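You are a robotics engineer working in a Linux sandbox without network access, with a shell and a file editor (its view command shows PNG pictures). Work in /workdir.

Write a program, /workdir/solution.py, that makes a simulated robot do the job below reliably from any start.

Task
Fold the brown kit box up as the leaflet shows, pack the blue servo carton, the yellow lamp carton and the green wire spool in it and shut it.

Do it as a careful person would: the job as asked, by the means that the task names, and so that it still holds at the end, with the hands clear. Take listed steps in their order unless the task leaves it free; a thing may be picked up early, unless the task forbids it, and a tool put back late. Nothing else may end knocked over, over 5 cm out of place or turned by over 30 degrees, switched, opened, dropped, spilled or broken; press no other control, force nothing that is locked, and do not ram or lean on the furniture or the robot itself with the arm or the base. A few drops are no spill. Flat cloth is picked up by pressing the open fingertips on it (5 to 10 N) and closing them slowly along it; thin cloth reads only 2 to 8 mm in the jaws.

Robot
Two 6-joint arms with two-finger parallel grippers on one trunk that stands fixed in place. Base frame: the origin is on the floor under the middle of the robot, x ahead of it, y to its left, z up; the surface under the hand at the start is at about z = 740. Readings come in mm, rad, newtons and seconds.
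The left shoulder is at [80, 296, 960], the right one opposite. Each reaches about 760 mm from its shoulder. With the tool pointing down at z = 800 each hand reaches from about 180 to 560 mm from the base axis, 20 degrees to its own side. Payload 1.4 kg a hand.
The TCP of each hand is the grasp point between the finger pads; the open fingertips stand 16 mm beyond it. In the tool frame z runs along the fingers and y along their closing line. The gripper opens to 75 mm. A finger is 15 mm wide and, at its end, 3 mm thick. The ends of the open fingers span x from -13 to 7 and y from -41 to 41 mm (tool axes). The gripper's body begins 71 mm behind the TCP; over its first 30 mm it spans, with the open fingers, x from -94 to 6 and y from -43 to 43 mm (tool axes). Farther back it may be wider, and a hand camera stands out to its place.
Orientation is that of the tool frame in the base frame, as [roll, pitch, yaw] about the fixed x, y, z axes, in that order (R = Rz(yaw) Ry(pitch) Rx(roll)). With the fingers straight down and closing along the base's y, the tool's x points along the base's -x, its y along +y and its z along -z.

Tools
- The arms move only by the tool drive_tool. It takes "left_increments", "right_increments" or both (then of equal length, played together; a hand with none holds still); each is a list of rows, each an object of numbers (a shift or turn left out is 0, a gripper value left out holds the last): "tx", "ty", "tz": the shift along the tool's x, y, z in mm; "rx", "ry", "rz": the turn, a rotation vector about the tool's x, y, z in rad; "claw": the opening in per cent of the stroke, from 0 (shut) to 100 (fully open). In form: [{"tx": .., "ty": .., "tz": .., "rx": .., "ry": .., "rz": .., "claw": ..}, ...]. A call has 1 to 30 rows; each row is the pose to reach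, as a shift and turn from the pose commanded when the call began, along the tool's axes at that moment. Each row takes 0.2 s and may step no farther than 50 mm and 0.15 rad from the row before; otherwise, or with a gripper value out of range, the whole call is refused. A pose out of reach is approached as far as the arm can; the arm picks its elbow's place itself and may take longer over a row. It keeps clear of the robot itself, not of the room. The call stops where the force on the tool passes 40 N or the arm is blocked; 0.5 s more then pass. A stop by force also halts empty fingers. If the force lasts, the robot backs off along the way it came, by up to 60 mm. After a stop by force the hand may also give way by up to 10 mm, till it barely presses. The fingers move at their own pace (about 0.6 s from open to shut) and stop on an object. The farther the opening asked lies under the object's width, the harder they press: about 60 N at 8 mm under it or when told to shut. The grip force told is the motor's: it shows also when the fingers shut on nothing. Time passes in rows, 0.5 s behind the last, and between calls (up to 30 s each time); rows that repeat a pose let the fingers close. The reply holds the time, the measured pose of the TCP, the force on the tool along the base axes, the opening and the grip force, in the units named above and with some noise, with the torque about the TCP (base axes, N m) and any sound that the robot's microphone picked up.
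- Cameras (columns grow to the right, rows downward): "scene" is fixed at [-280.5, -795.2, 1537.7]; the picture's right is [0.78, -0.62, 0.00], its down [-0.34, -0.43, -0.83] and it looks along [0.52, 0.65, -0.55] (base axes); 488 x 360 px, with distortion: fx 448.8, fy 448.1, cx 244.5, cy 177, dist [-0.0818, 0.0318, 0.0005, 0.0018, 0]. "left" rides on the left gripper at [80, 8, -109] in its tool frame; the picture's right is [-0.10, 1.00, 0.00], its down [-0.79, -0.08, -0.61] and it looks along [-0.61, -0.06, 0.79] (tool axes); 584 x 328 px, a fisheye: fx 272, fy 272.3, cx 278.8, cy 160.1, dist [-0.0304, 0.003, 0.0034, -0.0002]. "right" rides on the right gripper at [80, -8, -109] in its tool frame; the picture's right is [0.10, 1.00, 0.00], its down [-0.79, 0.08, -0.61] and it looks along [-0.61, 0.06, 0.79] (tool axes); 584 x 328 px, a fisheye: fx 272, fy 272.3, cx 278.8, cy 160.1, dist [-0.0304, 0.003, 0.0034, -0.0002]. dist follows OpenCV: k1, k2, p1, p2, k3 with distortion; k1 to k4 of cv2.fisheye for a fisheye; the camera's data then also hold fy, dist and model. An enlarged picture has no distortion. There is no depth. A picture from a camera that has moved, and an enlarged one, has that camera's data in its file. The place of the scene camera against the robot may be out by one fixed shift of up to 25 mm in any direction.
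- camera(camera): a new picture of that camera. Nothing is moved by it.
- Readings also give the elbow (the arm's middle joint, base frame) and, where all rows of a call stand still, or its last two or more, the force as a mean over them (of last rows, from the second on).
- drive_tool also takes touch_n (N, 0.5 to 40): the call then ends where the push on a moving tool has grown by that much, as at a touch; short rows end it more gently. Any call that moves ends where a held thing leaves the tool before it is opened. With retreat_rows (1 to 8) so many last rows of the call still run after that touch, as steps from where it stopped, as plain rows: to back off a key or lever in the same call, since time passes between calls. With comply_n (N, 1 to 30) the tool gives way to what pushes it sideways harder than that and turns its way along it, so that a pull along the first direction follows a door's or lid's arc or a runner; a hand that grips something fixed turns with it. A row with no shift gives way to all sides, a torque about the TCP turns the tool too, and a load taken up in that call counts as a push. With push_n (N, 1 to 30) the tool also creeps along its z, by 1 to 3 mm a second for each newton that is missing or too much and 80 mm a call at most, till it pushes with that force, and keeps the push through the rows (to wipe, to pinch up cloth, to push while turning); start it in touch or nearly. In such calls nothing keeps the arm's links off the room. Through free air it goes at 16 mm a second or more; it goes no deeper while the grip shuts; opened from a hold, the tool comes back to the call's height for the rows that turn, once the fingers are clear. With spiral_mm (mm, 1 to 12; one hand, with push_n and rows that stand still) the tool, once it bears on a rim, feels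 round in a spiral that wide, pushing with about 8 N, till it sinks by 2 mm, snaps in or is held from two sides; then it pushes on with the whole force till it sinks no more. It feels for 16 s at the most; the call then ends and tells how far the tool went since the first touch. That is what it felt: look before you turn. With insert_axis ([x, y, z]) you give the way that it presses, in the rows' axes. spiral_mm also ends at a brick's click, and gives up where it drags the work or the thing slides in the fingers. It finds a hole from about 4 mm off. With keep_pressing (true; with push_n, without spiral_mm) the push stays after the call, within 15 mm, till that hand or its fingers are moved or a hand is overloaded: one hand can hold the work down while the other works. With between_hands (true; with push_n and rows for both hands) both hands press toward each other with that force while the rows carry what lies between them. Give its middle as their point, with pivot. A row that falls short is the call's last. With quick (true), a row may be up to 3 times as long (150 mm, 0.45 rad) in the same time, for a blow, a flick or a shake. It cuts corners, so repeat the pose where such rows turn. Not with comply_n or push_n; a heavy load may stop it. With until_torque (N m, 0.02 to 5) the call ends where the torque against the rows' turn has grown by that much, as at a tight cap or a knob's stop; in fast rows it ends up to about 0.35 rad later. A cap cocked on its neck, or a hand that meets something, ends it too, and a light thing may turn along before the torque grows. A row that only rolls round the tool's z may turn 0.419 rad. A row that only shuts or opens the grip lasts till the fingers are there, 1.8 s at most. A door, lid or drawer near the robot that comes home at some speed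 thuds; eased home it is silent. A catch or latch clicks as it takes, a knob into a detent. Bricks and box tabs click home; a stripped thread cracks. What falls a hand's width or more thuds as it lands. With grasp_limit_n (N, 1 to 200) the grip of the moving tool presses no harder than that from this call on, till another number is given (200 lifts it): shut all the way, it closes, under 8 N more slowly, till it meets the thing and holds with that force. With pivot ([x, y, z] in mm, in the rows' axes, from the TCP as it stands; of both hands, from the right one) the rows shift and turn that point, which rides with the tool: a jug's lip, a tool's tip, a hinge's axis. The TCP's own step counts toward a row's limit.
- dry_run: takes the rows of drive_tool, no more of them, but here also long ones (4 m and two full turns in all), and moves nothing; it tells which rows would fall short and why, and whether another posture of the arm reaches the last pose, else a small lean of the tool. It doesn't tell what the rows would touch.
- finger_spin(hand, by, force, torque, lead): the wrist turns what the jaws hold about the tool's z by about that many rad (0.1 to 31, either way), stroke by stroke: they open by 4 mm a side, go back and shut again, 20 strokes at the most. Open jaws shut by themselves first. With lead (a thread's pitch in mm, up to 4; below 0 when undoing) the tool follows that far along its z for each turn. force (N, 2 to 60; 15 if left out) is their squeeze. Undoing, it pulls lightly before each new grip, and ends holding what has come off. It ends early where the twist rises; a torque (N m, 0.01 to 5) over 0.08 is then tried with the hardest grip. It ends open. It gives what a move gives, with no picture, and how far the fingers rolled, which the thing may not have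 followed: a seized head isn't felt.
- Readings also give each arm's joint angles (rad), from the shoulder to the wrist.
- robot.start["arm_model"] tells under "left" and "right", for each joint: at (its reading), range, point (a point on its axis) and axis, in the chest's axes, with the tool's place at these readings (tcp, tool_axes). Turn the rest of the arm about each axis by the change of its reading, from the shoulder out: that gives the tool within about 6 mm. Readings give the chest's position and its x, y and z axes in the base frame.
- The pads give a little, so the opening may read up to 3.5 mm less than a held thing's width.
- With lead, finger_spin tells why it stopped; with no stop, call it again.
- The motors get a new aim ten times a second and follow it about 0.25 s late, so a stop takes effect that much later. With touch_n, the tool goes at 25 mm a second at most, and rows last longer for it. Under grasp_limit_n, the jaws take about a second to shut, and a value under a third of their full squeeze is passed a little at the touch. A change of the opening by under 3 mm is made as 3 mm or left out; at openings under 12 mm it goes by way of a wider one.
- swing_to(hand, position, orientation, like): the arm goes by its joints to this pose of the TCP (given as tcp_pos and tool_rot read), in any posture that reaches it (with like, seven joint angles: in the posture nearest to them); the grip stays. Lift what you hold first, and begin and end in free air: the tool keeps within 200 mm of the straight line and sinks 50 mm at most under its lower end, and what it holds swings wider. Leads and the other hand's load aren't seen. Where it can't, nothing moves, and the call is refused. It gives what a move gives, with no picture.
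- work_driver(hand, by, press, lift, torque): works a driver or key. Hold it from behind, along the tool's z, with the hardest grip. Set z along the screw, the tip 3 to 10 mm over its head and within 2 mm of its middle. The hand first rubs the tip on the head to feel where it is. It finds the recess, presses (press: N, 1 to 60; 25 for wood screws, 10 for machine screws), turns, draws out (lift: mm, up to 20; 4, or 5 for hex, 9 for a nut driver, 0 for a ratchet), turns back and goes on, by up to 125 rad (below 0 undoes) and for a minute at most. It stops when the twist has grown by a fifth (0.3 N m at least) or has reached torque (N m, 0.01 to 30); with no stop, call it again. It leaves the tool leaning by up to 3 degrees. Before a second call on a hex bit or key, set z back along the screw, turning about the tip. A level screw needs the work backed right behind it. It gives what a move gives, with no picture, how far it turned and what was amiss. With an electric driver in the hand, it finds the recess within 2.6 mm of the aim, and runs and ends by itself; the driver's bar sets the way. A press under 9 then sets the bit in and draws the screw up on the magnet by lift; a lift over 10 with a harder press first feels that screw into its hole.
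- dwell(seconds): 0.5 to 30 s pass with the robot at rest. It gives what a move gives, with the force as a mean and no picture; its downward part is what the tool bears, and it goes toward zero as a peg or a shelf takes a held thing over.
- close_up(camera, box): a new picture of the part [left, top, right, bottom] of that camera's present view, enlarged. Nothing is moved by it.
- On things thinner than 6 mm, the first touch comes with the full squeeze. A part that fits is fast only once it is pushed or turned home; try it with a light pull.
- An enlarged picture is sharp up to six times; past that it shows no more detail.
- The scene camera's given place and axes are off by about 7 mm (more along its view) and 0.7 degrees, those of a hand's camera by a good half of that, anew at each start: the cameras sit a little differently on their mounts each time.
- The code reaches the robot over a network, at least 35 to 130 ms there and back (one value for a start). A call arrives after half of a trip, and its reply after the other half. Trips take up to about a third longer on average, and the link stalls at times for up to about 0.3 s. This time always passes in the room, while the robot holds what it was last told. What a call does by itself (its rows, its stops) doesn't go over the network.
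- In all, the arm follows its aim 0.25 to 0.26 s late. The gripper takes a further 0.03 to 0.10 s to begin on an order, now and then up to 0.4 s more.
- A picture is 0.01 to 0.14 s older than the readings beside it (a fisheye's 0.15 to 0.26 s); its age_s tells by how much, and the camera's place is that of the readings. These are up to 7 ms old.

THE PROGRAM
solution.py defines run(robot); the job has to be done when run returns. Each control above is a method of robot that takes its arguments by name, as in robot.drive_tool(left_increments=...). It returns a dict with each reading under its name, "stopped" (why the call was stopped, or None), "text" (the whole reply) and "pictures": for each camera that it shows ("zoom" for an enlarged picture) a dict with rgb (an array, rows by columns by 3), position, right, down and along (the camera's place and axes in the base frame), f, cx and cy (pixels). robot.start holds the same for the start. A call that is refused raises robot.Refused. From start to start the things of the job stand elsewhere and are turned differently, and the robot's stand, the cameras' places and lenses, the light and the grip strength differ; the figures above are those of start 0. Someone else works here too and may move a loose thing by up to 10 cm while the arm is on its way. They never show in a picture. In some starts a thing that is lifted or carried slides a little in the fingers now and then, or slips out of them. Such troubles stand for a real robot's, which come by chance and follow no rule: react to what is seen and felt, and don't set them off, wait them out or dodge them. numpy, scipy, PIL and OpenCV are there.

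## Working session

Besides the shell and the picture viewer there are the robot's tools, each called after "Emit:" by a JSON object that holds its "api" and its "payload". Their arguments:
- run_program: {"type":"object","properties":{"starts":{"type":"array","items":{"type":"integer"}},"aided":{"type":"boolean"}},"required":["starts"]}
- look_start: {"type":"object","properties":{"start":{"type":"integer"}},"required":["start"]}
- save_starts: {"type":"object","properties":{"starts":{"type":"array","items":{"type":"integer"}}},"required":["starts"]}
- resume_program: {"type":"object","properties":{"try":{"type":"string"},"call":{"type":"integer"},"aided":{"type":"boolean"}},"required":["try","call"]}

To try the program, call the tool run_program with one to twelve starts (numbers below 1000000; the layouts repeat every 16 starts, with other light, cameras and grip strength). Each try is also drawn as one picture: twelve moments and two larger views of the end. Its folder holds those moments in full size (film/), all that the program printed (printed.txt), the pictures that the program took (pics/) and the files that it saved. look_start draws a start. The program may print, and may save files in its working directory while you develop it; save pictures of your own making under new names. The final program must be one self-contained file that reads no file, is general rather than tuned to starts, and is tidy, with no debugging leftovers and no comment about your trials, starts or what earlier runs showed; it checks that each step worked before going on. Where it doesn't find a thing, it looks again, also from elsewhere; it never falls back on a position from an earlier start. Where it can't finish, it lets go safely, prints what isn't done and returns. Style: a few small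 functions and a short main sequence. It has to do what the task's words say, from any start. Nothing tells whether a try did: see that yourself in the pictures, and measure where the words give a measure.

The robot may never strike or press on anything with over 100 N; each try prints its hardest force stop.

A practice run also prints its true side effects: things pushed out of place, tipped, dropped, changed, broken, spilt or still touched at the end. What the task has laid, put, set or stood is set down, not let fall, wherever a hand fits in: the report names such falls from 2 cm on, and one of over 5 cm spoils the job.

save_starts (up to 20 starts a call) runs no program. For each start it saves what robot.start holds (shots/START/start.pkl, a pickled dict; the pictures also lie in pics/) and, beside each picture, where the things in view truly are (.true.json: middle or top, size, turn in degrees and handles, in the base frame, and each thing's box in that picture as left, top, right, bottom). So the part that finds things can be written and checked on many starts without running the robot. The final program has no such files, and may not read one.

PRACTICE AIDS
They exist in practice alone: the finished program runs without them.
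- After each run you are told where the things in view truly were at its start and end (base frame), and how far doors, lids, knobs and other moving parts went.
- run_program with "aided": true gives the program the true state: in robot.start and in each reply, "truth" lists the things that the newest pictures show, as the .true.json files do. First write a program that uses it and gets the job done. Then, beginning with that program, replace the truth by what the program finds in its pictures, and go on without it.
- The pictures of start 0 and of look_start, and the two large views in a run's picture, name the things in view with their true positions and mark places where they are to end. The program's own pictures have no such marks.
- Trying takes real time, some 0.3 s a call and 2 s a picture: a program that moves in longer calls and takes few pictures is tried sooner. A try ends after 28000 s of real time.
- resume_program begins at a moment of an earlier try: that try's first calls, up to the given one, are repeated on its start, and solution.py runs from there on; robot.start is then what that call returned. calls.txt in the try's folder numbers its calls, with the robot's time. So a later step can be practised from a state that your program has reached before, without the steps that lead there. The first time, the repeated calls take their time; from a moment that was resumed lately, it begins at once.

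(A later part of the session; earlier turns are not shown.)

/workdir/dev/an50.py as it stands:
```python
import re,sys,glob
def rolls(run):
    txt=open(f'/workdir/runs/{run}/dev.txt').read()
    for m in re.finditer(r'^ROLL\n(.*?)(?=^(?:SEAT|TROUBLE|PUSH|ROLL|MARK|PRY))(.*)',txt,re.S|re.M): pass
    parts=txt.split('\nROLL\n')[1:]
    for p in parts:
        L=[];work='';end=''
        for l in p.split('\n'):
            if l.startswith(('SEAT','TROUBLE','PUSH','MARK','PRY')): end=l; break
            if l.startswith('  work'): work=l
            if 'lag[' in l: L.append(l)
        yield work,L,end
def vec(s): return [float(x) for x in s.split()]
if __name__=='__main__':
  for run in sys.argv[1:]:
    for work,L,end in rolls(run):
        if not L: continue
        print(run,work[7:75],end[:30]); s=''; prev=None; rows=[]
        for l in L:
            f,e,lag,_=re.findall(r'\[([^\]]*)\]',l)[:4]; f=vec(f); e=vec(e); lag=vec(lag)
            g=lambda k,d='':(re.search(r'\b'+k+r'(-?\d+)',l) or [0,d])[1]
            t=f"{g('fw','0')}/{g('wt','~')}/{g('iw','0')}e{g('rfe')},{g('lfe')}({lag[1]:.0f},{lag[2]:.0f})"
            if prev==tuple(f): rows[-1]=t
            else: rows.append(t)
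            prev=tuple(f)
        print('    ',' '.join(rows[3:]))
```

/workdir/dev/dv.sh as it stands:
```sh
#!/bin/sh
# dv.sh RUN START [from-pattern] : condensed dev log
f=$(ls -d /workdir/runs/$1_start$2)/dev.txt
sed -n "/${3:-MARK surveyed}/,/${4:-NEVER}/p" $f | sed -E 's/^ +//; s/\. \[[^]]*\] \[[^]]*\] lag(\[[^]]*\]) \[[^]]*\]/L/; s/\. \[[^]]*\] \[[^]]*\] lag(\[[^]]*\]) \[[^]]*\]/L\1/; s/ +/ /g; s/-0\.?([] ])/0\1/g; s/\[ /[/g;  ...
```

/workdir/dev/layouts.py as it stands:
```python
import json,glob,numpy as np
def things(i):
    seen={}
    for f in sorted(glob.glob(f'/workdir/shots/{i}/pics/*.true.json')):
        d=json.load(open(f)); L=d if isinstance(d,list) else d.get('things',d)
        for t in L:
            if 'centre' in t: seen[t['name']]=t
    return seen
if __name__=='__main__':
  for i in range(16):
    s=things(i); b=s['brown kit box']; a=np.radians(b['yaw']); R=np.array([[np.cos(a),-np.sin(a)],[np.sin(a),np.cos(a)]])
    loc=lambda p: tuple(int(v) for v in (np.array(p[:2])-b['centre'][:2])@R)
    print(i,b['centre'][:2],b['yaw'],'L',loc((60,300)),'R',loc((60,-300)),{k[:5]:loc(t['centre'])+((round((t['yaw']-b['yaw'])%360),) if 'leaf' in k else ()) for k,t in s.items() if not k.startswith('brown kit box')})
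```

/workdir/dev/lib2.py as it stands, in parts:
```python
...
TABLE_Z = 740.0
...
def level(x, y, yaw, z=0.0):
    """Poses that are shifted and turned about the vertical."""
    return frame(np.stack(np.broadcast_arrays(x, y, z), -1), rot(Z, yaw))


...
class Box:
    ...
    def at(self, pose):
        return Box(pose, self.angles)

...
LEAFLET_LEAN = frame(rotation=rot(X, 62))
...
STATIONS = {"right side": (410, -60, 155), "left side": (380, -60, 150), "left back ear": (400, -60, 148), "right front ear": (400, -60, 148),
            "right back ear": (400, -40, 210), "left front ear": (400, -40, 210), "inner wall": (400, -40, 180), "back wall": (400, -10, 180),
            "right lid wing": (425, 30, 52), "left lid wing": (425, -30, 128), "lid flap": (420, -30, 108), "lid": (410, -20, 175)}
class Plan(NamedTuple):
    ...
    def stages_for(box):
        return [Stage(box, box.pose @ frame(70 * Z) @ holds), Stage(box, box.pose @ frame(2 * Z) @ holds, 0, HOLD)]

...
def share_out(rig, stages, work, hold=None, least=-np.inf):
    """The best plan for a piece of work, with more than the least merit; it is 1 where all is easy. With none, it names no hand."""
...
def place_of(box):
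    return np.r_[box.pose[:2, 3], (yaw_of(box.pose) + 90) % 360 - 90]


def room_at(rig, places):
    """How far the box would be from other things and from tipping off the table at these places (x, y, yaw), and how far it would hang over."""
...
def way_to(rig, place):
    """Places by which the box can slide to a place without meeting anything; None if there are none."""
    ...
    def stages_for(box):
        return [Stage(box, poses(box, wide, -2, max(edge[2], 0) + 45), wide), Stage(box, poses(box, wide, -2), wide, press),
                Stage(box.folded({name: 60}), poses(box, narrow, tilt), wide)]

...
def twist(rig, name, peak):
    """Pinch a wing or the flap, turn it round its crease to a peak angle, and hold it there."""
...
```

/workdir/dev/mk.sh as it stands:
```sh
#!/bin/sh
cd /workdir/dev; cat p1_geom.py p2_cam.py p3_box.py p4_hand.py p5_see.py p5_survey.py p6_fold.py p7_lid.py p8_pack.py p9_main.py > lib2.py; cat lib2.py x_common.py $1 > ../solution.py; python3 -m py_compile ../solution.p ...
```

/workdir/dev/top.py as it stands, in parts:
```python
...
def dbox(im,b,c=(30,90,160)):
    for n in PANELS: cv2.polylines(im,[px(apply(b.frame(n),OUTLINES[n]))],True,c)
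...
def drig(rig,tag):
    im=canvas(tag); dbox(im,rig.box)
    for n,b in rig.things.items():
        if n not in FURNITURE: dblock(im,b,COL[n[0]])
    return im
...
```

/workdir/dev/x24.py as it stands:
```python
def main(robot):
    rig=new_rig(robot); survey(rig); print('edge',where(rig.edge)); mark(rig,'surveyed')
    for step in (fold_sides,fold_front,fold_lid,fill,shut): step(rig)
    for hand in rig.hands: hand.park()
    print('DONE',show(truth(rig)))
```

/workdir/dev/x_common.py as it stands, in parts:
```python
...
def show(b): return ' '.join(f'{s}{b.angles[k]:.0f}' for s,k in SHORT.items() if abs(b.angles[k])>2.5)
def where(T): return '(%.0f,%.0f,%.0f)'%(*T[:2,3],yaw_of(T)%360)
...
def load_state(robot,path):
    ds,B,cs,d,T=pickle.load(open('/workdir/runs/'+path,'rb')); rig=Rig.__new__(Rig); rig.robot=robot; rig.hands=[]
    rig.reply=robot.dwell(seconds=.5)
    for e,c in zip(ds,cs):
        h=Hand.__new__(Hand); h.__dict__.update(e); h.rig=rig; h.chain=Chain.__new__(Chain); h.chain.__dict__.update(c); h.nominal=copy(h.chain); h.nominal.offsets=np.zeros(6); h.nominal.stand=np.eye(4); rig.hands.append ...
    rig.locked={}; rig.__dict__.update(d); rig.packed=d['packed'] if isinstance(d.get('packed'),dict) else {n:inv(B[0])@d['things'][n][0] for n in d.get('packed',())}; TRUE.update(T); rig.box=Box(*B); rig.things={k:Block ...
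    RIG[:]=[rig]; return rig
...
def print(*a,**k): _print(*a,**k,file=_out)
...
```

```bash
cd /workdir/dev; python3 an50.py 072_start{2,5,8,10,16,22,29,31,14,13} 2>&1 | cut -c1-330 | awk 'NR<=32'; grep -h "MARK pried" ../runs/072_start{2,5,8,10,16,22,29,31,14,13}/dev.txt | cut -c1-110
```

```text
072_start2 left [[1.0, -0.0, -0.0], [-0.0, 0.67, -0.74], [-14.0, -206.44, 26.88 SEAT
     37/75/10e,(-2,-5) 35/84/10e,(11,0) 37/85/9e,(15,2) 91/46/0e,(-14,-18) 91/46/0e,(-9,-18) 82/95/8e,(-1,13) 82/95/9e,(3,8) 82/94/10e,(-2,-2) 84/93/16e,(0,-10) 85/91/22e,(-0,-15) 88/86/74e90,90(0,0) 89/77/92e90,90(-10,12)
072_start5 left [[1.0, -0.0, -0.0], [-0.0, 0.67, -0.74], [-14.0, -206.44, 26.88 SEAT
     56/51/7e,85(-2,-4) 67/57/8e,87(-0,-4) 78/58/8e,88(-4,-1) 89/51/7e,90(-6,-2) 91/54/7e,92(-3,-1) 91/60/8e,93(-2,2) 90/69/13e,94(1,1) 90/72/24e,94(2,-4) 91/98/37e93,92(0,12) 90/98/37e93,91(1,6) 90/98/57e92,90(-0,-2) 89/88/75e90,90(-1,-6)
072_start8 right [[-1.0, 0.0, -0.0], [0.0, 0.67, -0.74], [-1.0, -206.44, 26.88] SEAT
     49/55/9e,(0,-4) 60/63/10e,(0,-3) 69/63/10e,(-2,-2) 80/58/9e,(-4,-2) 91/54/7e,(-6,-1) 89/58/8e,(-2,0) 86/78/10e,(2,2) 86/81/16e,(1,-5) 91/98/35e,(-4,13) 90/98/38e,(-1,6) 90/98/56e91,92(-2,-3) 89/96/63e90,91(-2,-6)
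072_start10 left [[0.99, 0.09, -0.1], [-0.14, 0.66, -0.74], [11.29, -206.89, 27. PUSH right side 95
     34/75/10e,(-0,-5) 20/100/8e,(15,8) 5/121/6e,(25,25) 0/130/6e,(32,32) 0/133/0e,(34,32) 0/136/0e,(35,32) 0/143/0e,(36,30) 0/152/0e,(34,25) 0/158/7e100,102(12,16) 8/153/6e107,110(-13,2) 8/90/0e96,(-3,3) 8/90/0e96,(-4,-10)
072_start10 left [[1.0, -0.0, -0.0], [-0.0, 0.67, -0.74], [-14.0, -206.44, 26.88 PUSH left front ear
     0/90/1e,(2,5) 13/112/2e,(13,10) 20/131/2e,(15,8) 21/131/2e,100(20,9) 21/132/0e101,102(25,10) 12/145/2e,100(26,17) 0/151/6e109,109(-9,6) 2/157/7e103,103(1,11) 1/153/5e,(11,11) 3/144/5e,(13,5) 0/150/6e101,101(2,-3) 0/151/6e104,104(-3,-7)
072_start10 left [[1.0, 0.0, -0.0], [-0.0, 0.67, -0.74], [-14.0, -206.44, 26.88] MARK pried 1404.8 (387,-65,189
     6/88/11e,(4,6) 0/119/12e,(7,8) 0/131/13e,(2,5) 13/127/14e,(-6,-4) 12/130/14e,(-2,-1) 6/135/15e,(-1,3) 3/140/15e,(7,9) -0/149/16e,(4,12) 2/142/15e,(13,9) 4/138/15e,(13,5) 0/143/16e101,104(2,-3) 0/144/16e104,107(-1,-5)
072_start10 left [[1.0, -0.05, 0.05], [0.07, 0.67, -0.74], [-8.14, -206.78, 27.2 MARK pried 1490.5 (390,-61,190
     10/93/12e,(2,4) 9/114/12e,(7,9) 0/127/13e,(-0,3) 0/125/14e,(-6,-4) 0/128/14e,(-4,-3) 6/132/15e,(-1,2) 3/135/15e,(6,7) 0/149/16e,98(4,12) 1/139/14e,(16,10) 6/137/14e,(14,6) 8/142/16e102,103(-1,-4) 8/144/16e106,107(-1,-5)
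072_start10 left [[0.99, -0.09, 0.1], [0.14, 0.66, -0.74], [5.7, -207.08, 27.59] MARK pried 1595.2 (391,-65,189
     0/93/12e,(2,6) 10/118/12e,(8,8) 0/133/14e,(0,5) 0/129/14e,(-5,-1) 0/129/15e,(-6,-4) 6/133/15e,(1,3) 4/138/15e,(9,9) -0/150/17e,100(7,14) 2/146/16e,(8,10) 5/139/16e,(10,5) 8/142/16e,102(1,-4) 8/142/16e103,104(0,-6)
072_start10 left [[0.99, -0.09, 0.1], [0.14, 0.66, -0.74], [5.7, -207.08, 27.59] TROUBLE locking the front wall
     10/93/12e,(2,4) 10/108/12e,(5,7) 12/127/14e,(2,5) 13/126/14e,(-6,-1) 12/128/14e,(-6,-3) 4/130/15e,(2,3) 3/134/15e,(6,7) 0/148/16e98,98(5,13) 2/140/15e,(12,9) 6/136/15e,(13,5) 8/141/16e100,101(-1,-3) 8/142/16e102,103(-1,-6)
072_start16 left [[1.0, -0.0, -0.0], [-0.0, 0.67, -0.74], [-14.0, -206.44, 26.88 SEAT
     59/43/9e,(-0,-4) 75/44/9e,(0,-2) 84/44/9e,(-2,-1) 91/44/9e,(-3,-0) 91/54/10e,(0,2) 91/60/11e,(1,3) 91/74/12e,(1,3) 91/97/14e,(2,5) 91/98/26e,(1,5) 91/98/38e,(2,7) 91/98/56e,92(1,-1) 89/89/73e,90(1,-4)
072_start22 right [[-1.0, 0.0, -0.0], [0.0, 0.67, -0.74], [14.0, -206.44, 26.88] SEAT
     59/44/8e,(-0,-3) 74/47/8e,(-1,-1) 84/44/8e,(-2,-1) 91/44/7e92,(-3,0) 91/53/9e95,(1,2) 91/59/10e95,(1,3) 91/73/10e96,(2,3) 91/97/12e95,(1,4) 91/99/24e94,93(2,4) 91/98/36e93,93(3,5) 91/98/56e92,92(2,-1) 89/90/71e91,91(1,-4)
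072_start29 right [[-0.99, -0.09, 0.1], [-0.14, 0.66, -0.74], [9.3, -207.08, 27. SEAT
     53/47/10e,(0,-2) 68/52/11e,(-1,-1) 78/49/11e,(-3,-2) 88/44/10e,(-5,-1) 91/49/10e94,(-4,-0) 91/50/10e94,(-2,-0) 91/65/13e94,(-1,0) 91/98/14e94,(-1,5) 91/99/21e94,94(0,1) 91/98/40e93,93(2,8) 90/98/58e92,92(-0,0) 89/88/74e91,91(-1,-4)
072_start29 right [[-0.99, -0.09, 0.1], [-0.14, 0.66, -0.74], [9.3, -207.08, 27. SEAT
     0/70/108e,(2,3) 0/70/108e,(4,9) 0/70/108e,(-1,4) 0/70/108e,(-4,-1) 0/70/108e,(-4,0) 0/70/108e,(3,6) 0/70/108e,(9,10) 0/70/107e,(8,20) 0/70/107e,(7,9) 0/70/107e,(8,2) 0/70/107e,(-0,1) 0/70/99e,(0,-3)
072_start31 left [[0.98, -0.14, 0.15], [0.21, 0.65, -0.73], [-10.5, -207.31, 27. SEAT
     56/47/9e,(-1,-2) 72/46/9e,(0,0) 85/41/8e,(-4,-1) 91/42/8e,(-3,1) 91/49/9e,(-0,1) 91/56/11e,(0,2) 91/70/11e,(0,2) 91/94/12e,(3,3) 91/98/28e,(2,6) 91/98/35e92,(1,4) 90/98/57e91,90(-1,2) 89/91/71e90,90(-2,-1)
072_start14 left [[0.98, -0.14, 0.15], [0.21, 0.65, -0.73], [4.5, -207.31, 27.86 MARK pried 1197.3 (392,-61,181
     35/68/14e,(-1,-5) 33/82/13e,(8,1) 37/84/8e,(13,1) 78/52/0e,(-7,-17) 91/48/0e,(-11,-17) 91/48/0e,(-11,-18) 91/48/0e,(-11,-20) 91/51/0e,(-10,-24) 91/66/0e,(-10,-25) 89/77/0e,(-10,-26) 91/83/0e98,(-11,-32) 90/84/0e,(-8,-34)
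072_start14 left [[0.98, -0.14, 0.15], [0.21, 0.65, -0.73], [-10.5, -207.31, 27. SEAT
     0/58/5e96,98(3,5) 65/70/6e96,98(3,7) 74/70/6e96,98(1,6) 78/68/6e96,98(-2,2) 84/67/6e96,98(-1,3) 83/74/6e96,98(0,5) 82/86/8e96,98(5,6) 82/93/13e96,98(5,1) 84/92/16e98,99(7,-8) 84/92/17e98,99(6,-14) 85/86/29e97,98(-1,-24) 91/98/57e92,92(-3,-13)
MARK pried 866.3 (394,-118,184) wt26 rs90 rfe94 rbe94 ls93 lfe94 lbe90
MARK pried 1021.5 (392,-48,159) wt21 iw3 rs92 rfe96 rbe95 ls87 lfe83 lbe91
MARK pried 1305.6 (403,26,4) wt24 rs89 rfe94 rbe94 ls90 lfe95 lbe95
MARK pried 805.8 (407,-136,181) wt31 rs86 rfe94 rbe93 ls93 lfe94 lbe86
MARK pried 978.9 (414,-64,156) fw7 wt61 iw33 rs90 rfe97 rbe95 ls91 lfe93 lbe87
MARK pried 1312.2 (390,-64,189) fw9 wt53 iw48 rs88 rfe96 rbe92 ls92 lfe97 lbe95
MARK pried 1404.8 (387,-65,189) fw13 wt54 iw25 rs87 rfe97 rbe92 ls90 lfe94 lbe96
MARK pried 1490.5 (390,-61,190) fw12 wt65 iw47 rs89 rfe100 rbe91 ls89 lfe95 lbe96
MARK pried 1595.2 (391,-65,189) fw21 wt51 iw19 rs87 rfe94 rbe94 ls87 lfe88 lbe96
MARK pried 982.6 (408,-64,155) wt23 rs91 rfe92 rbe97 ls87 lfe93 lbe85
MARK pried 1238.4 (374,83,23) wt21 iw5 rs93 rfe87 rbe92 ls90 lfe96 lbe94
MARK pried 1002.0 (381,16,39) wt25 iw3 rs93 rfe88 rbe96 ls92 lfe95 lbe95
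MARK pried 1158.4 (408,22,357) fw90 wt90 iw90 rs90 rfe90 rbe97 ls90 lfe90 lbe94
MARK pried 700.6 (400,-67,203) wt23 rs92 rfe94 rbe98 ls88 lfe91 lbe91
MARK pried 1102.9 (395,-60,181) wt30 iw4 rs88 rfe95 rbe97 ls89 lfe96 lbe92
MARK pried 1197.3 (392,-61,181) fw53 wt36 iw26 rs92 rfe88 rbe96 ls91 lfe89 lbe93
MARK pried 1231.9 (352,-70,148) wt29 l-3 rs88 rfe92 rbe89 ls92 lfe95 lbe92
MARK pried 1419.5 (378,-24,143) fw54 wt34 iw21 l-3 rs89 rfe87 rbe95 ls86 lfe96 lbe93
```

```bash
cd /workdir/dev; ./dv.sh 072 8 | cut -c1-170 | grep -E '^(MARK|PRY|PUSH|TURN|ROLL|TWIST|TROUBLE|SLIDE|TRANSFER|plan|RAISE|SAYS)' | sed 's/ way None//' | awk '{printf "%s | ", $0} END{print ""}' | cut -c1-7000; cat p7_lid.py
```

```text
MARK surveyed 97.7 (351,-79,174)  | PRY left side | plan (351,-79,174) 0.98 right | PRY left side | plan (350,-79,174) 0.97 right | TURN left side | plan (330,-81,175) -0.68 right | SAYS 152.1 stopped in row 2 (right hand): the held thing left the tool; the commanded pose is now the measured one ;. pinched left side [22.1 -49.9 19.7] [0.25, 0.05, -0. | PUSH left side 155 | plan (328,-79,176) -inf None way [[302.0, -99.0, 167.0]] | SLIDE [-25. -20. -9.] left side right 0.64 | plan (300,-97,167) 0.01 right | SAYS 223.7 left hand out of reach, approached as far as the arm can: row 7 (row 7: the arm would meet the other arm; short by 20.0 mm and 0.0 rad) | PRY right side | plan (298,-100,167) -inf None way [[352.0, -60.0, 162.0]] | SLIDE [53. 40. -5.] left side right 0.98 | plan (348,-57,163) 0.38 right | TURN right side | plan (360,-66,159) -inf None | TRANSFER yellow lamp carton 0.73 ('left', 60, [[-0.05, -0.01, -1.0], [-1.48, 0.08, 19.44]], '(473,408,333)') | plan (359,-69,160) -inf None | plan (359,-69,160) -inf None | TRANSFER green wire spool 0.92 ('left', 60, [[-0.03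, 0.01, -1.0], [-0.64, 0.2, 20.22]], '(350,449,14)') | plan (358,-67,159) -inf None | TRANSFER blue servo carton -0.27 ('left', 60, [[0.58, 0.06, -0.82], [-7.09, -0.55, 20.97]], '(582,348,300)') | plan (358,-67,159) -inf None | TROUBLE the work is out of reach | TURN right side | plan (358,-66,160) -inf None | plan (358,-66,160) -inf None | TROUBLE the work is out of reach | SAYS 480.4 left hand out of reach, approached as far as the arm can: row 4 (row 4: joint 4 at its end (1 is at the shoulder); short by 16.0 mm and 0.0 rad) | TURN right side | plan (357,-65,159) -inf None | plan (357,-65,159) -inf None | TROUBLE the work is out of reach | TURN right side | plan (358,-65,159) -inf None way [[410.0, -311.0, 203.0]] | SLIDE [52. -246. 44.] left side right 0.78 | plan (405,-312,203) -0.32 right | TURN right side | plan (415,-309,204) 0.3 right | SAYS 584.2 stopped in row 1 (right hand): the held thing left the tool; the commanded pose is now the measured one ;. pinched right side [17.1 22.9 21.9] [-0.0, -0.22, -0 | PUSH right side 155 | plan (422,-311,203) -inf None | plan (422,-311,203) -inf None way [[360.0, -284.0, 180.0], [266.0, -331.0, 91.0], [362.0, -331.0, 57.0]] | SLIDE [-62. 27. -23.] left side right 0.91 | SLIDE [-48. -23. -45.] left side right 0.96 | SLIDE [-46. -25. -45.] left side right 0.85 | SLIDE [102. 5. -35.] left side right 0.89 | plan (364,-328,57) -0.67 left | MARK sides 743.9 (358,-326,57) wt-3 rs93 rfe-37 rbe-37 ls90 lfe-40 lbe-41 llw4 | PUSH left back ear | plan (358,-326,57) -inf None way [[352.0, -263.0, 2.0], [346.0, 59.0, -21.0]] | SLIDE [-6. 63. -55.] right side right 0.98 | SLIDE [3. 326. -25.] right side right 0.9 | plan (350,56,339) 0.1 left | PUSH right front ear | plan (349,55,339) -0.03 right | PUSH right back ear | plan (348,58,339) -1.13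 left way [[353.0, 73.0, 1.0]] | SLIDE [6. 15. 22.] right side left 0.91 | plan (357,69,0) 0.22 left | PUSH left front ear | plan (357,68,0) -inf None way [[335.0, 77.0, 21.0], [326.0, 131.0, 40.0]] | SLIDE [-22. 9. 21.] right side left 0.88 | SLIDE [-12. 54. 19.] right side left 0.96 | plan (329,129,39) 0.32 right | PRY inner wall | plan (327,130,40) 0.74 right | PRY inner wall | plan (326,133,39) 0.82 left | PRY inner wall | plan (316,149,38) 0.67 left | PRY inner wall | plan (307,158,38) 0.66 right | PUSH right front ear | plan (302,166,37) -0.23 right | PUSH right side 95 | plan (297,166,38) 0.85 left | PUSH left side 95 | plan (299,165,37) -inf None way [[404.0, 27.0, 4.0]] | SLIDE [105. -138. -33.] right side left 0.7 | plan (401,30,4) -0.26 right | MARK pried 1305.6 (403,26,4) wt24 rs89 rfe94 rbe94 ls90 lfe95 lbe95 | ROLL | plan (403,26,4) 0.06 right | plan (401,30,5) 1.0 right | SAYS 1402.4 heard: click, click ;. seated  | MARK front 1410.4 (402,30,5) fw90 wt90 iw90 bw3 l-3 rs90 rfe90 rbe94 ls90 lfe90 lbe96 | PRY lid flap | plan (402,30,5) 1.0 left | PRY lid flap | plan (402,31,5) 1.0 left | PRY lid flap | plan (402,29,5) 1.0 left | RAISE LID | plan (403,10,5) -inf None way [[401.0, 29.0, -1.0]] | SLIDE [-2. 19. -6.] left side right 0.97 | plan (398,28,358) -0.34 left | MARK raised 1562.0 (396,23,359) fw90 wt90 iw90 bw44 l18 lf35 rs90 rfe90 rbe92 ls90 lfe90 lbe91 | TWIST right lid wing 154 | plan (396,23,359) -inf None way [[402.0, 86.0, 29.0]] | SLIDE [6. 63. 30.] left side left 0.97 | plan (400,86,29) -1.28 left | TWIST left lid wing 154 | plan (400,86,28) -inf None | TRANSFER blue servo carton 0.07 ('left', 60, [[0.61, 0.06, -0.79], [-6.35, -0.65, 20.36]], '(631,433,354)') | plan (400,86,28) -inf None | TRANSFER yellow lamp carton 0.45 ('left', 60, [[0.17, 0.03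, -0.99], [-1.0, -0.29, 20.06]], '(504,444,311)') | plan (402,87,28) -inf None | plan (402,87,28) -inf None | TROUBLE the work is out of reach | TWIST left lid wing 154 | plan (400,86,29) -inf None | plan (400,86,29) -inf None | TROUBLE the work is out of reach | TWIST left lid wing 154 | plan (401,85,29) -inf None | plan (401,85,29) -inf None | TROUBLE the work is out of reach | TWIST left lid wing 154 | plan (399,86,29) -inf None | plan (399,86,29) -inf None | TROUBLE the work is out of reach | TWIST left lid wing 154 | plan (399,85,28) -inf None | plan (399,85,28) -inf None | TROUBLE the work is out of reach | TROUBLE folding the left lid wing | MARK end 1834.4 (399,85,28) fw90 wt90 iw90 bw43 l14 lf28 rs90 rfe90 rbe91 rlw88 ls90 lfe90 lbe92 | 


# ---------------------------------------------------------------- the lid

BACK, WINGS = ("back wall", "lid", "lid flap"), ("right lid wing", "left lid wing")
SHUT, STUCK, AJAR = (dict(zip(BACK, angles)) for angles in ((90, 90, 90), (87, 80, 88), (50, 45, 55)))


def raise_lid(rig):
    """Slip the shut fingers under the flap and push the lid and the back wall up."""
    print('RAISE LID')
    along, tilt, lean, side = grid((-30, 0, 30), (46, 52, 58), np.arange(-40, 41, 5), (1, -1))
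    turns = rot(X, -tilt) @ rot(Y, lean) @ rot(Z, 90 + 90 * side) @ DOWN
    tips = np.c_[low_corner(turns), 0 * side, 0 * side + TIP_Z]

    def stages_for(box):
        stages, sag = [], [min(box.angles[name], 0) for name in BACK[:2]]
        for wall, lid, spot, under, force in ((*sag, 212, -10, 0), (*sag, 184, -7.5, 0), (5, 3, 172, 2, 0.3), (10, 14, 160, 4, 0.5), (12, 30, 135, 4, 0.7),
                                              (12, 43, 90, 4, 0.7), (12, 52, 45, 4, 0.7), (14, 52, 8, 4, 1), (32, 40, 6, 4, 3), (52, 34, 6, 4, 4),
                                              (72, 32, 6, 4, 4.5), (91, 32, 6, 4, 6)):
            bent = box.folded({"back wall": wall, "lid": lid})
            tip = apply(inv(box.pose) @ bent.frame("lid"), (spot, 0, -under))
            poses = box.pose @ frame(tip + np.multiply.outer(along, X), turns) @ frame(-tips)
            stages.append(Stage(bent, poses, 0, force * bent.frame("lid", lid * (spot > 20))[:3, 2]))
        return from_above(stages)

    work = Work(stages_for, ["table", *BACK], abs(lean) / 80 + abs(along) / 150 + abs(tilt - 55) / 40)
    hand, stages, _ = take_places(rig, work, holding(rig, (-50, -55), (50, 0)), "back wall")
    bend(hand, stages, 3)
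    rig.ask("dwell", seconds=6)
    trace(hand, 'held')
    leave(hand, frame(rig.box.pose[:3, :3] @ (0, 130, 10)) @ hand.goal)
    review(hand, {"back wall": 40, "lid": 23, **{name: 88 for name in EARS if "back" in name}})


def lowering():
    """The work of the hand behind the lid: one finger pushes it over near its hinge, the other comes to rest on the back wall."""
    along, lean, side = grid((-30, 0, 30), np.arange(-30, 31, 5), (1, -1))

    def stages_for(box):
        wall, lid, stages = max(box.angles["back wall"], 38), max(box.angles["lid"], 23), []
        for angles, off, tilt, width, force in (((wall, lid), 45, 58, 10, 0), ((wall, lid), 12, 58, 10, 0), ((wall / 2 + 45, lid * 0.75 + 13), 0, 55, 20, 1.5),
                                                ((90, lid / 2 + 26), 0, 50, 36, 3.5), ((90, lid / 4 + 41), 0, 47, 38, 4.5),
                                                ((90, 52), 0, 45, 38, 5), ((90, 62), 0, 45, 38, 5.5)):
            bent = box.folded({"back wall": angles[0], "lid": max(angles[1], lid)})
            turns = rot(X, -tilt) @ rot(Y, lean) @ rot(Z, 90 + 90 * side) @ DOWN
            tips = np.c_[low_corner(turns), side * (width / 2 + 1.5), 0 * side + TIP_Z]
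            tip = apply(inv(box.pose) @ bent.frame("lid"), (30, 0, -CARD / 2)) + off * Y
            poses = box.pose @ frame(tip + np.multiply.outer(along, X), turns) @ frame(-tips)
            stages.append(Stage(bent, poses, width, force * bent.frame("lid")[:3, 2]))
        return stages

    return Work(stages_for, BACK, abs(lean) / 60 + abs(along) / 150)


def tucking():
    """The work of the hand in front: it holds the front wall down, straddles the flap's crease, leads the flap in and presses the lid."""
    along, lean, side = grid((-30, 0, 30), np.arange(-35, 36, 5), (1, -1))

    def stages_for(box):
        flap = box.angles["lid flap"]

        def stage(state, tip, tilt, width, force=(0, 0, 0)):
            turns = rot(X, tilt) @ rot(Y, lean) @ rot(Z, 90 + 90 * side) @ DOWN
            tips = np.c_[low_corner(turns), -side * (width / 2 + 1), 0 * side + TIP_Z]
            return Stage(state, box.pose @ frame(np.add(tip, np.multiply.outer(along, X)), turns) @ frame(-tips), width, box.pose[:3, :3] @ force)

        def straddle(lid, angle, loose=0, tilt=None, down=1):
            bent = box.folded(dict(zip(BACK, (90, max(lid, min(box.angles["lid"], 77)), angle))))
            panels = [inv(box.pose) @ bent.frame(name) for name in BACK[1:]]
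            top, front = apply(panels[0], (131, 0, -CARD / 2)), apply(panels[1], (24, 0, -CARD / 2))
            _, y, z = top - front
            force = -0.11 * (angle - flap) * panels[0][:3, 0] * (tilt is None) - down * Z
            return stage(bent, top, np.degrees(np.arctan2(z, y)) if tilt is None else tilt, np.hypot(y, z) + loose, force)

        closing, tucked, shut = (box.folded(dict(zip(BACK, angles))) for angles in ((90, 50), (90, 80, 95), (90, 90, 90)))
        return [stage(box, (0, -78, 121), 30, 0), stage(closing, (0, -78, 53), 30, 0, HOLD), stage(closing, (0, -110, 75), 30, 0),
                stage(closing, (0, -100, 170), 15, 10), stage(closing, (0, -10, 175), 5, 46), straddle(52, flap, 4, 5, 0), straddle(62, flap, 2, 5),
                straddle(65, flap + 14), straddle(66, flap / 2 + 64), straddle(68, 116), straddle(73, 116), straddle(80, 112),
                stage(tucked, (0, -70, 112), 30, 36), stage(tucked, (0, -50, 95), 10, 0), stage(tucked, (0, -50, 70), 10, 0, -Z),
                stage(shut, (0, -50, 51), 10, 0, -1.5 * Z)]

    return Work(stages_for, [*FRONT, "lid", "lid flap"], abs(lean) / 70 + abs(along) / 150)


def shut_lid(rig):
    """Push the lid over till its wings are inside, tuck the flap in and press the lid home; False if the wings caught on the sides."""
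    print('SHUT')
    hand, stages, tuck = take_places(rig, lowering(), tucking(), "lid")
    helper, behind = hand.other, rig.box.pose[:3, :3] @ (0, -2, -5)
    bend(hand, stages, 3)
    helper.drive(helper.plan(helper.goal) + [row for stage in tuck[:2] for row in helper.plan(stage.pose, stage.width)])
    rig.box, rig.doubt["lid"] = rig.box.folded({"back wall": 89, "lid": 50}), UNSEEN
    observe(helper)
    entered, home = rig.box.angles["lid"] > 45, False
    if entered:
        helper.move(tuck[2].pose, width=tuck[2].width)
        if bend(helper, tuck[3:-4], 4, behind, 1, 16) and bend(helper, tuck[-4:], 6, behind, 1, 12):
            rig.ask("dwell", seconds=4)
            home = apply(helper.pose(), TIP)[2] < TABLE_Z + 59
        trace(helper, f'pressed {home}')
    hand.move(hand.goal, hand.goal @ frame(-60 * Z))
    helper.move(frame(10 * Z) @ helper.goal @ frame(-60 * Z), width=helper.width + 10)
    state = tell_apart(helper, SHUT if home else STUCK, AJAR)
    if state is SHUT:
        rig.locked = rig.locked | SHUT
    else:
        review(helper, state)
    return entered
```

```bash
cd /workdir/dev; cat p8_pack.py; cat top.py | head -40
```

```text
# ---------------------------------------------------------------- the items

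SLOTS = {"blue servo carton": (-42, 40, 0), "yellow lamp carton": (38, 38, 0), "green wire spool": (0, -26, 0)}
LIFTS, HOVER = np.array([28, 60, 110, 175]), frame(-80 * Z)


class Transfer(NamedTuple):
    """How a hand takes an item somewhere: its grasp in the item's frame, the item's and the tool's poses along the table, and the lift."""
    merit: float = -np.inf
    hand: Hand = None
    grasp: np.ndarray = None
    way: np.ndarray = None
    tools: np.ndarray = None
    lift: float = 0


def size_of(rig, name):
    return rig.things[name].high - rig.things[name].low


def leeway(rig, name, poses):
    """How far an item at these poses keeps from the box's walls and from where its wings and its flap come down."""
    x, y, _ = np.moveaxis(apply(inv(rig.box.pose) @ poses, outline(name, size_of(rig, name))), -1, 0)
    return np.minimum(83 - abs(x), np.minimum(y + 64, 77 - y)).min(-1)


def headroom(rig, poses, lift):
    """How far an item that is lifted from these poses keeps from the lid and the leaflet."""
    tall = [rig.things["leaflet"], *(rig.box.blocks()[name] for name in (*BACK[1:], *WINGS))]
    return distances(tall, poses[..., :3, 3] + np.multiply.outer(lift + 10, Z)).min(-1) - 48


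def look_for(hand, name):
    """Find an item from where the hand is, or else from elsewhere; True if the hand could stay. Well inside the box it counts as packed."""
    rig, views = hand.rig, [hand.view()]
    log_view(hand, views[0], None)
    rig.things[name] = seek(rig, name, lambda views: find_item(rig, name, views[-1:]), views)
    if rig.locked and leeway(rig, name, rig.things[name].pose) > 0:
        rig.packed[name] = inv(rig.box.pose) @ rig.things[name].pose
    return len(views) == 1


def look_between_jaws(hand, name):
    """An item as it shows between the jaws; as it was last seen if they hide too much of it."""
    view = hand.view()
    log_view(hand, view, None)
    return find_item(hand.rig, name, [view], 14) or hand.rig.things[name]


def offset_of(name, seen, planned):
    """The shift and the turn from one place of an item to another."""
    return apply(seen.pose, seen.high * Z) - apply(planned.pose, planned.high * Z), ((yaw_of(seen.pose) - yaw_of(planned.pose) + 90) % 180 - 90) * ("carton" in name)


def grasps(rig, name):
    """Tool poses in an item's frame as the open jaws come to it and once they have squared it up, the turn that it makes, and the cost."""
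    carton, (length, _, height) = "carton" in name, size_of(rig, name)
    shares = rig.random.normal(0, np.linspace(0.2, 1.2, 9000), (4, 9000)).clip(-1, 1)
    skew, tilt, lean, along = shares * np.array([40, 47, 14, length / 2 - 14] if carton else [0, 46, 6, 0])[:, None]
    skew = skew if carton else rig.random.uniform(-180, 180, len(skew))
    middle = frame(np.c_[along, 0 * along, height / 2 - 1 + abs(tilt) / 15 + abs(lean) / 3])
    square = frame(rotation=rot(Y, tilt) @ rot(Z, rig.random.choice((0, 180), len(tilt))) @ DOWN) @ frame((1, 0, -10))
    cost = abs(tilt) / 60 + abs(lean) / 25 + carton * abs(skew) / 30 + abs(along) / 30
    return middle @ frame(rotation=rot(Z, skew) @ rot(X, lean)) @ square, middle @ square, skew, cost


def best_transfer(hand, name, spots, judge):
    """The best way for a hand to take an item to one of the spots; the judge gives their cost."""
    rig, start, size = hand.rig, hand.rig.things[name].pose, size_of(hand.rig, name)
    taken, held, skew, cost = grasps(rig, name)
    picks = [Stage(rig.box, start @ taken @ back, min(size[1] + 28, 74)) for back in (HOVER, np.eye(4))]
    found, ease = hand.shortlist(picks, [name, "table", "base"], cost)
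    if not len(found):
        return Transfer()
    k = rig.random.integers(len(found), size=len(spots))
    n, turn, lift = found[k], rig.random.uniform(-150, 150, len(spots)), rig.random.choice(LIFTS[1:], len(spots))
    first = np.c_[np.tile(start[:2, 3], (len(n), 1)), yaw_of(start) + skew[n]]
    way = level(*np.moveaxis(np.linspace(first, np.c_[spots, first[:, 2] + turn], 7), -1, 0), start[2, 3])
    others = [block for other, block in rig.things.items() if other in ITEMS and other != name]
    crowded = (15 - distances(others, apply(way[-1], outline(name, size))).min((-1, -2))).clip(0)
    cost = judge(way[-1]) + cost[n] + 1 - ease[k] + abs(turn) / 500 + (lift - LIFTS[1]) / 80 + crowded / 10
    keep = (cost < np.inf) & (crowded < 9) & (headroom(rig, way[1:], lift).min(0) > 0)
    n, way, lift, cost = n[keep], way[:, keep], lift[keep], cost[keep]
    tools = np.array([start @ taken[n], *way[1:] @ held[n]])
    stages = [Stage(rig.box, poses, size[1]) for poses in frame(np.outer(lift, Z)) @ tools]
    stages += [Stage(rig.box, tools[-1] @ back, size[1] + 14) for back in (np.eye(4), HOVER)]
    found, ease = hand.shortlist(stages, [name, "table", "base"], cost)
    return Transfer(ease[0] - cost[found[0]], hand, taken[n[found[0]]], way[:, found[0]], tools[:, found[0]], lift[found[0]]) if len(found) else Transfer()


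def pick(hand, name, grasp):
    """Grip an item, after a look from above and one with the jaws round it; False if it no longer lies as planned."""
    rig, planned, width = hand.rig, hand.rig.things[name], size_of(hand.rig, name)[1]
    hand.other.park()
    hand.travel(planned.pose @ grasp @ HOVER, 75)
    stayed = look_for(hand, name)
    shift, turn = offset_of(name, rig.things[name], planned)
    if not stayed or norm(shift) > 15 or abs(turn) > 12 or name in rig.packed:
        return False
    pose = frame(shift) @ planned.pose @ level(0, 0, turn) @ grasp
    if hand.drive(hand.plan(pose @ frame(-40 * Z), min(width + 28, 74)) + hand.plan(pose, step=10)):
        shift, turn = offset_of(name, look_between_jaws(hand, name), rig.things[name])
        print('  close', shift, round(turn), (hand.pose() - pose)[:3, 3])
        if norm(shift) < 12 and abs(turn) < 15 and (hand.pose() - pose)[2, 3] < 7:
            hand.drive(linger(hand.plan(pose, 0), 7), 20)
            trace(hand, 'grasped')
            if -7 < hand.opening() - width < 10:
                return True
    hand.drive(linger(hand.plan(hand.goal, min(width + 28, 74)), 2) + hand.plan(pose @ HOVER))
    look_for(hand, name)
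    return False


def lower(hand, tool):
    """Lower a held item bit by bit; False if it comes down on something too early."""
    for height in (30, 10):
        if hand.goal[2, 3] > tool[2, 3] + height and not (hand.move(frame(height * Z) @ tool, grip=20) and (hand.pose() - hand.goal)[2, 3] < 8):
            return False
    return True


def set_down(hand, name, place, tool):
    """Set a held item on its place, let it go and look where it lies."""
    rig = hand.rig
    hand.drive(linger(hand.plan(tool, step=5), 1), 20)
    trace(hand, f'set {(hand.pose() - tool)[:3, 3]}')
    rig.things[name] = rig.things[name]._replace(pose=place)
    hand.drive(linger(hand.plan(tool, max(hand.opening(), size_of(rig, name)[1]) + 12), 2) + hand.plan(tool @ HOVER) + hand.plan(hand.goal, 75))
    confirm(hand)
    look_for(hand, name)


def lowest_way(plan, name):
    """The tool's poses along a transfer, each lifted no higher than it has to be."""
    rig, lifts = plan.hand.rig, np.full(len(plan.way), plan.lift)
    blocks = [block for other, block in {**rig.things, **rig.box.blocks()}.items() if other not in (name, "table", "base")]
    for lift in LIFTS[LIFTS < plan.lift][::-1]:
        room = (plan.hand.clearance(frame(lift * Z) @ plan.tools, size_of(rig, name)[1], rig.box, [name, "table"]) - 15, headroom(rig, plan.way, lift),
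                distances(blocks, apply(frame(lift * Z) @ plan.way, outline(name, size_of(rig, name)))).min((1, 2)) - 25)
        lifts[minimum_filter1d(np.min(room, 0), 3) > 0] = lift
    return frame(np.outer(lifts, Z)) @ plan.tools


def transfer(rig, name, spots, judge):
    """Pick an item up, carry it as low as can be and set it down at one of the spots; False if no hand can.

    If the way or the spot turns out not to be free, the item is taken back."""
    plan = max((best_transfer(hand, name, spots, judge) for hand in rig.hands), key=lambda plan: plan.merit)
    merit, hand, grasp, way, tools, lift = plan
    print('TRANSFER', name, round(merit, 2), hand and (hand.side, int(lift), grasp[:3, [2, 3]].T.round(2).tolist(), where(way[-1])))
    if hand and pick(hand, name, grasp):
        slip = (look_between_jaws(hand, name).pose - hand.pose() @ inv(grasp))[:3, 3] @ way[0, :3, 0]
        print('  slip', round(slip, 1))
        tools[:, :3, 3] -= np.clip(slip, -20, 20) * way[:, :3, 0]
        tools[0] = hand.goal
        path = lowest_way(plan, name)
        if hand.move(*path, grip=20) and unmoved(hand) and lower(hand, tools[-1]):
            set_down(hand, name, way[-1], tools[-1])
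        elif hand.opening() > size_of(rig, name)[1] - 7:
            hand.move(*path[norm(path - hand.goal, axis=(1, 2)).argmin()::-1], frame(10 * Z) @ tools[0], grip=20)
            set_down(hand, name, way[0], tools[0])
            raise Trouble(f"the {name} could not be carried to its place")
        else:
            hand.let_go()
            look_for(hand, name)
    return hand is not None


def set_on_table(rig, name, cost_of):
    """Set an item down on a free spot of the table; False if no hand can."""
    def judge(poses):
        points = poses[:, :3, 3]
        blocks = [block for other, block in {**rig.things, **rig.box.blocks()}.items() if other not in (name, "table")]
        free = np.minimum(distances(blocks, points + 10 * Z).min(-1), rig.inland(points) + 15)
        return np.where(free > 65, cost_of(points[:, :2]) + (100 - free).clip(0) / 100, np.inf)

    return transfer(rig, name, rig.random.uniform((220, -450), (650, 450), (9000, 2)), judge)


def clear_round(rig, spot, but):
    """Put the loose item that lies nearest to a spot aside, away from there and from the box; it joins those that are left out."""
    def cost_of(spots):
        return (380 - np.minimum(norm(spots - spot[:2], axis=1), norm(spots - rig.box.pose[:2, 3], axis=1))).clip(0) / 100

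    for cost, name in sorted(((cost_of(rig.things[name].pose[None, :2, 3])[0], name) for name in ITEMS), reverse=True):
        if cost > 0.5 and name not in (*but, *rig.packed) and set_on_table(rig, name, cost_of):
            but.append(name)
            return True
    return False


def turn_aside(rig):
    """Slide the box such that its lid is toward the robot and bars the way to neither side."""
    places = STATIONS["lid flap"] + rig.random.normal(0, (30, 50, 15), (20, 3))
    ways = (way_to(rig, place) for place in places[room_at(rig, places)[0] > 14])
    return any(all(slide(rig, place) for place in way) for way in ways if way is not None)


def pack(rig, name):
    """Put an item into its corner of the box; one that lies badly for that is first fetched to the hand in front of the box."""
    def judge(poses):
        room, later = leeway(rig, name, poses), [slot for other, slot in slots.items() if other not in (name, *rig.packed)]
        spare = distances([Block(pose, *rig.things[name][1:]) for pose in poses], np.array([*later, 1e4 * X]))
        return np.where(room > 6, (12 - room).clip(0) / 15 + (46 - spare).clip(0).sum(0) / 8, np.inf)

    slots = {item: apply(rig.box.pose, slot) for item, slot in SLOTS.items()}
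    packer = min((hand.chain.base for hand in rig.hands), key=lambda base: base @ rig.box.pose[:2, 1])
    if not (transfer(rig, name, slots[name][:2] + rig.random.normal(0, 17, (9000, 2)), judge)
            or set_on_table(rig, name, lambda spots: abs(norm(spots - packer, axis=1) - 380) / 100)
            or clear_round(rig, rig.things[name].pose[:3, 3], [name]) or turn_aside(rig)):
        raise Trouble(f"the {name} is out of reach")
from fake import *
import layouts,cv2
globals().update({k:v for k,v in S.__dict__.items() if not k.startswith('__') and k!='print'})
LEAF=pickle.load(open('leaflets.pkl','rb'))
K=.36
def px(p): p=np.asarray(p); return np.stack([(560-p[...,1])*K,(900-p[...,0])*K],-1).round().astype(int)
def canvas(tag):
    im=np.full((int(800*K),int(1120*K),3),255,'u1')
    for v in range(100,900,100): cv2.line(im,tuple(px((v,600)).tolist()),tuple(px((v,-600)).tolist()),(230,230,230))
    for v in range(-500,600,100): cv2.line(im,tuple(px((0,v)).tolist()),tuple(px((900,v)).tolist()),(230,230,230) if v else (180,180,180))
    cv2.rectangle(im,tuple(px((162,445)).tolist()),tuple(px((0,-445)).tolist()),(90,90,90),-1); cv2.rectangle(im,(0,0),(im.shape[1]-1,im.shape[0]-1),(0,0,0))
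    cv2.putText(im,str(tag),(5,20),0,.6,(0,0,0),1); return im
def dbox(im,b,c=(30,90,160)):
    for n in PANELS: cv2.polylines(im,[px(apply(b.frame(n),OUTLINES[n]))],True,c)
def dblock(im,b,c):
    P=apply(b.pose,np.c_[(*grid(*zip(b.low,b.high)),)]); cv2.polylines(im,[cv2.convexHull(px(P))],True,c,2)
COL={'b':(255,0,0),'y':(0,200,230),'g':(0,160,0),'l':(120,120,120)}
def world(i):
    s=layouts.things(i); b=s['brown kit box']; rig=Rig(Fake(i)); rig.box=Box(level(*b['centre'][:2],b['yaw'],740))
    for n in ITEMS:
        if n in s: rig.things[n]=Block(level(*s[n]['centre'][:2],s[n]['yaw'],741.5),-np.array(ITEMS[n])*(.5,.5,0),np.array(ITEMS[n])*(.5,.5,1))
    rig.things['leaflet']=Block(LEAF[i]@LEAFLET_LEAN,(-213,0,-100),(213,300,3)); return rig
def drig(rig,tag):
    im=canvas(tag); dbox(im,rig.box)
    for n,b in rig.things.items():
        if n not in FURNITURE: dblock(im,b,COL[n[0]])
    return im
if __name__=='__main__':
    ims=[drig(world(i),i) for i in range(16)]
    cv2.imwrite('/workdir/v/a.png',np.vstack([np.hstack(ims[k:k+4]) for k in range(0,16,4)]))
```

```bash
cd /workdir/dev; cat fake.py | head -30; cat > t54.py <<'E'
from top import *
import time
class R(Fake):
    def dwell(s,**k): return s.start
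rig=load_state(R(8),'072_start8/end.pkl')
print(where(rig.box.pose),show(rig.box),where(rig.edge),where(rig.things['leaflet'].pose@inv(LEAFLET_LEAN)))
class Stop(Exception): pass
def tp(rig,work,hold,panel):
    st=np.array(STATIONS[panel]); offs=rig.random.normal(0,(45,70,20),(600,3))*np.linspace(0,2,600)[:,None]
    free,over=room_at(rig,st+offs); print('free',(free>14).sum(),'here',room_at(rig,place_of(rig.box)))
    stages=work.stages_for(rig.box); ims=[drig(rig,'now')]
    for n in np.flatnonzero(free>14)[:60]:
        pose=level(*(st+offs[n]),TABLE_Z)
        moved=[s._replace(box=s.box.at(pose),pose=pose@inv(rig.box.pose)@s.pose) for s in stages]
        p=share_out(rig,moved,work,hold,-3)
        print((st+offs[n]).round(),free[n].round(),round(p.merit,2),way_to(rig,st+offs[n]) is not None if p.hand else '',end=' | ')
    im=drig(rig,'station'); dbox(im,rig.box.at(level(*st,740)),(0,0,255)); cv2.imwrite('/workdir/v/a.png',cv2.resize(np.hstack([ims[0],im]),None,fx=1.5,fy=1.5))
    raise Stop
S.take_places=tp
try: S.twist(rig,'left lid wing',154)
except Stop: pass
E
export OMP_NUM_THREADS=1; ./mk.sh x24.py; python3 t54.py
```

```text
"""kinematic stand-in for the robot: catches coding errors, refusals and reach problems"""
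import sys,pickle,importlib.util,numpy as np
from scipy.spatial.transform import Rotation
spec=importlib.util.spec_from_file_location('sol','/workdir/solution.py'); S=importlib.util.module_from_spec(spec); spec.loader.exec_module(S)
class Fake:
    class Refused(Exception): pass
    def __init__(s,i=2):
        s.start=pickle.load(open(f'/workdir/shots/{i}/start.pkl','rb')); s.r=dict(s.start); s.r['stopped']=None; s.r['text']=''; s.r.pop('truth',None); s.t=0; s.calls=0
        s.T={h:S.frame(s.r[h+'_tcp_pos'],Rotation.from_euler('xyz',s.r[h+'_tool_rot']).as_matrix()) for h in('left','right')}
        s.chain={h:S.Chain(s.start,h) for h in s.T}
    def rep(s,dt):
        s.t+=dt; s.calls+=1; s.r=dict(s.r,clock=s.t)
        for h,T in s.T.items(): s.r[h+'_tcp_pos']=T[:3,3].tolist(); s.r[h+'_tool_rot']=Rotation.from_matrix(T[:3,:3]).as_euler('xyz').tolist()
        return s.r
    def drive_tool(s,**k):
        for h in s.T:
            rows=k.get(h+'_increments')
            if rows:
                assert 1<=len(rows)<=30; last=np.eye(4); n=len(rows)
                for r in rows:
                    D=S.exp6(np.array([r[a] for a in('tx','ty','tz','rx','ry','rz')])); d=S.log6(np.linalg.inv(last)@D); last=D
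                    assert np.linalg.norm(d[:3])<=50 and np.linalg.norm(d[3:])<=.15,d
                    if s.chain[h].solve(s.T[h]@D)[1]<-.02: s.limits=getattr(s,'limits',0)+1
                s.T[h]=s.T[h]@D; s.r[h+'_gripper_width']=r['claw']*.75
        return s.rep(.6+.2*n)
    def swing_to(s,hand,position,orientation): s.T[hand]=S.frame(position,Rotation.from_euler('xyz',orientation).as_matrix()); return s.rep(1.5)
    def dwell(s,seconds): return s.rep(seconds+.6)
    def camera(s,camera): return s.rep(.1)
    def close_up(s,camera,box): return {'pictures':{'zoom':s.start['pictures'][camera]}}
(399,85,28) fw90 wt90 iw90 bw43 l14 lf28 rs90 rfe90 rbe91 rlw88 ls90 lfe90 lbe92 (165,0,350) (531,-48,266)
TWIST left lid wing 154
free 27 here (np.float64(8.99539338433729), np.float64(0.0))
[401.  -9. 152.] 14.0 -0.68 False | [387. -52. 146.] 16.0 -0.46 False | [385. -56. 152.] 26.0 -0.85 False | [389. -51. 150.] 22.0 -0.64 False | [386. -75. 158.] 28.0 -1.61 False | [417.  77.  98.] 22.0 -3  | [378.  16. 170.] 57.0 -3  | [392.  96. 148.] 25.0 -0.06 False | [373. 105. 158.] 28.0 -0.23 False | [391. -96. 167.] 31.0 -3  | [387. -37. 150.] 24.0 -0.52 False | [425.  -6.  89.] 20.0 -3  | [342. -65. 172.] 37.0 -3  | [299.  -2. 180.] 18.0 -3  | [352. -56. 164.] 23.0 -1.37 False | [ 407. -125.  168.] 14.0 -3  | [376. -23. 157.] 29.0 -0.93 False | [ 384. -166.  157.] 22.0 -3  | [359. -71. 216.] 17.0 -3  | [390. 107. 170.] 51.0 -3  | [360.  63. 159.] 18.0 -0.4 False | [417. 187. 136.] 16.0 -0.82 False | [411. 128.  91.] 26.0 -3  | [ 363. -110.  165.] 39.0 -3  | [387.  -5. 194.] 18.0 -3  | [394.  75. 159.] 33.0 -3  | [340.  99. 185.] 53.0 -3  | 
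```

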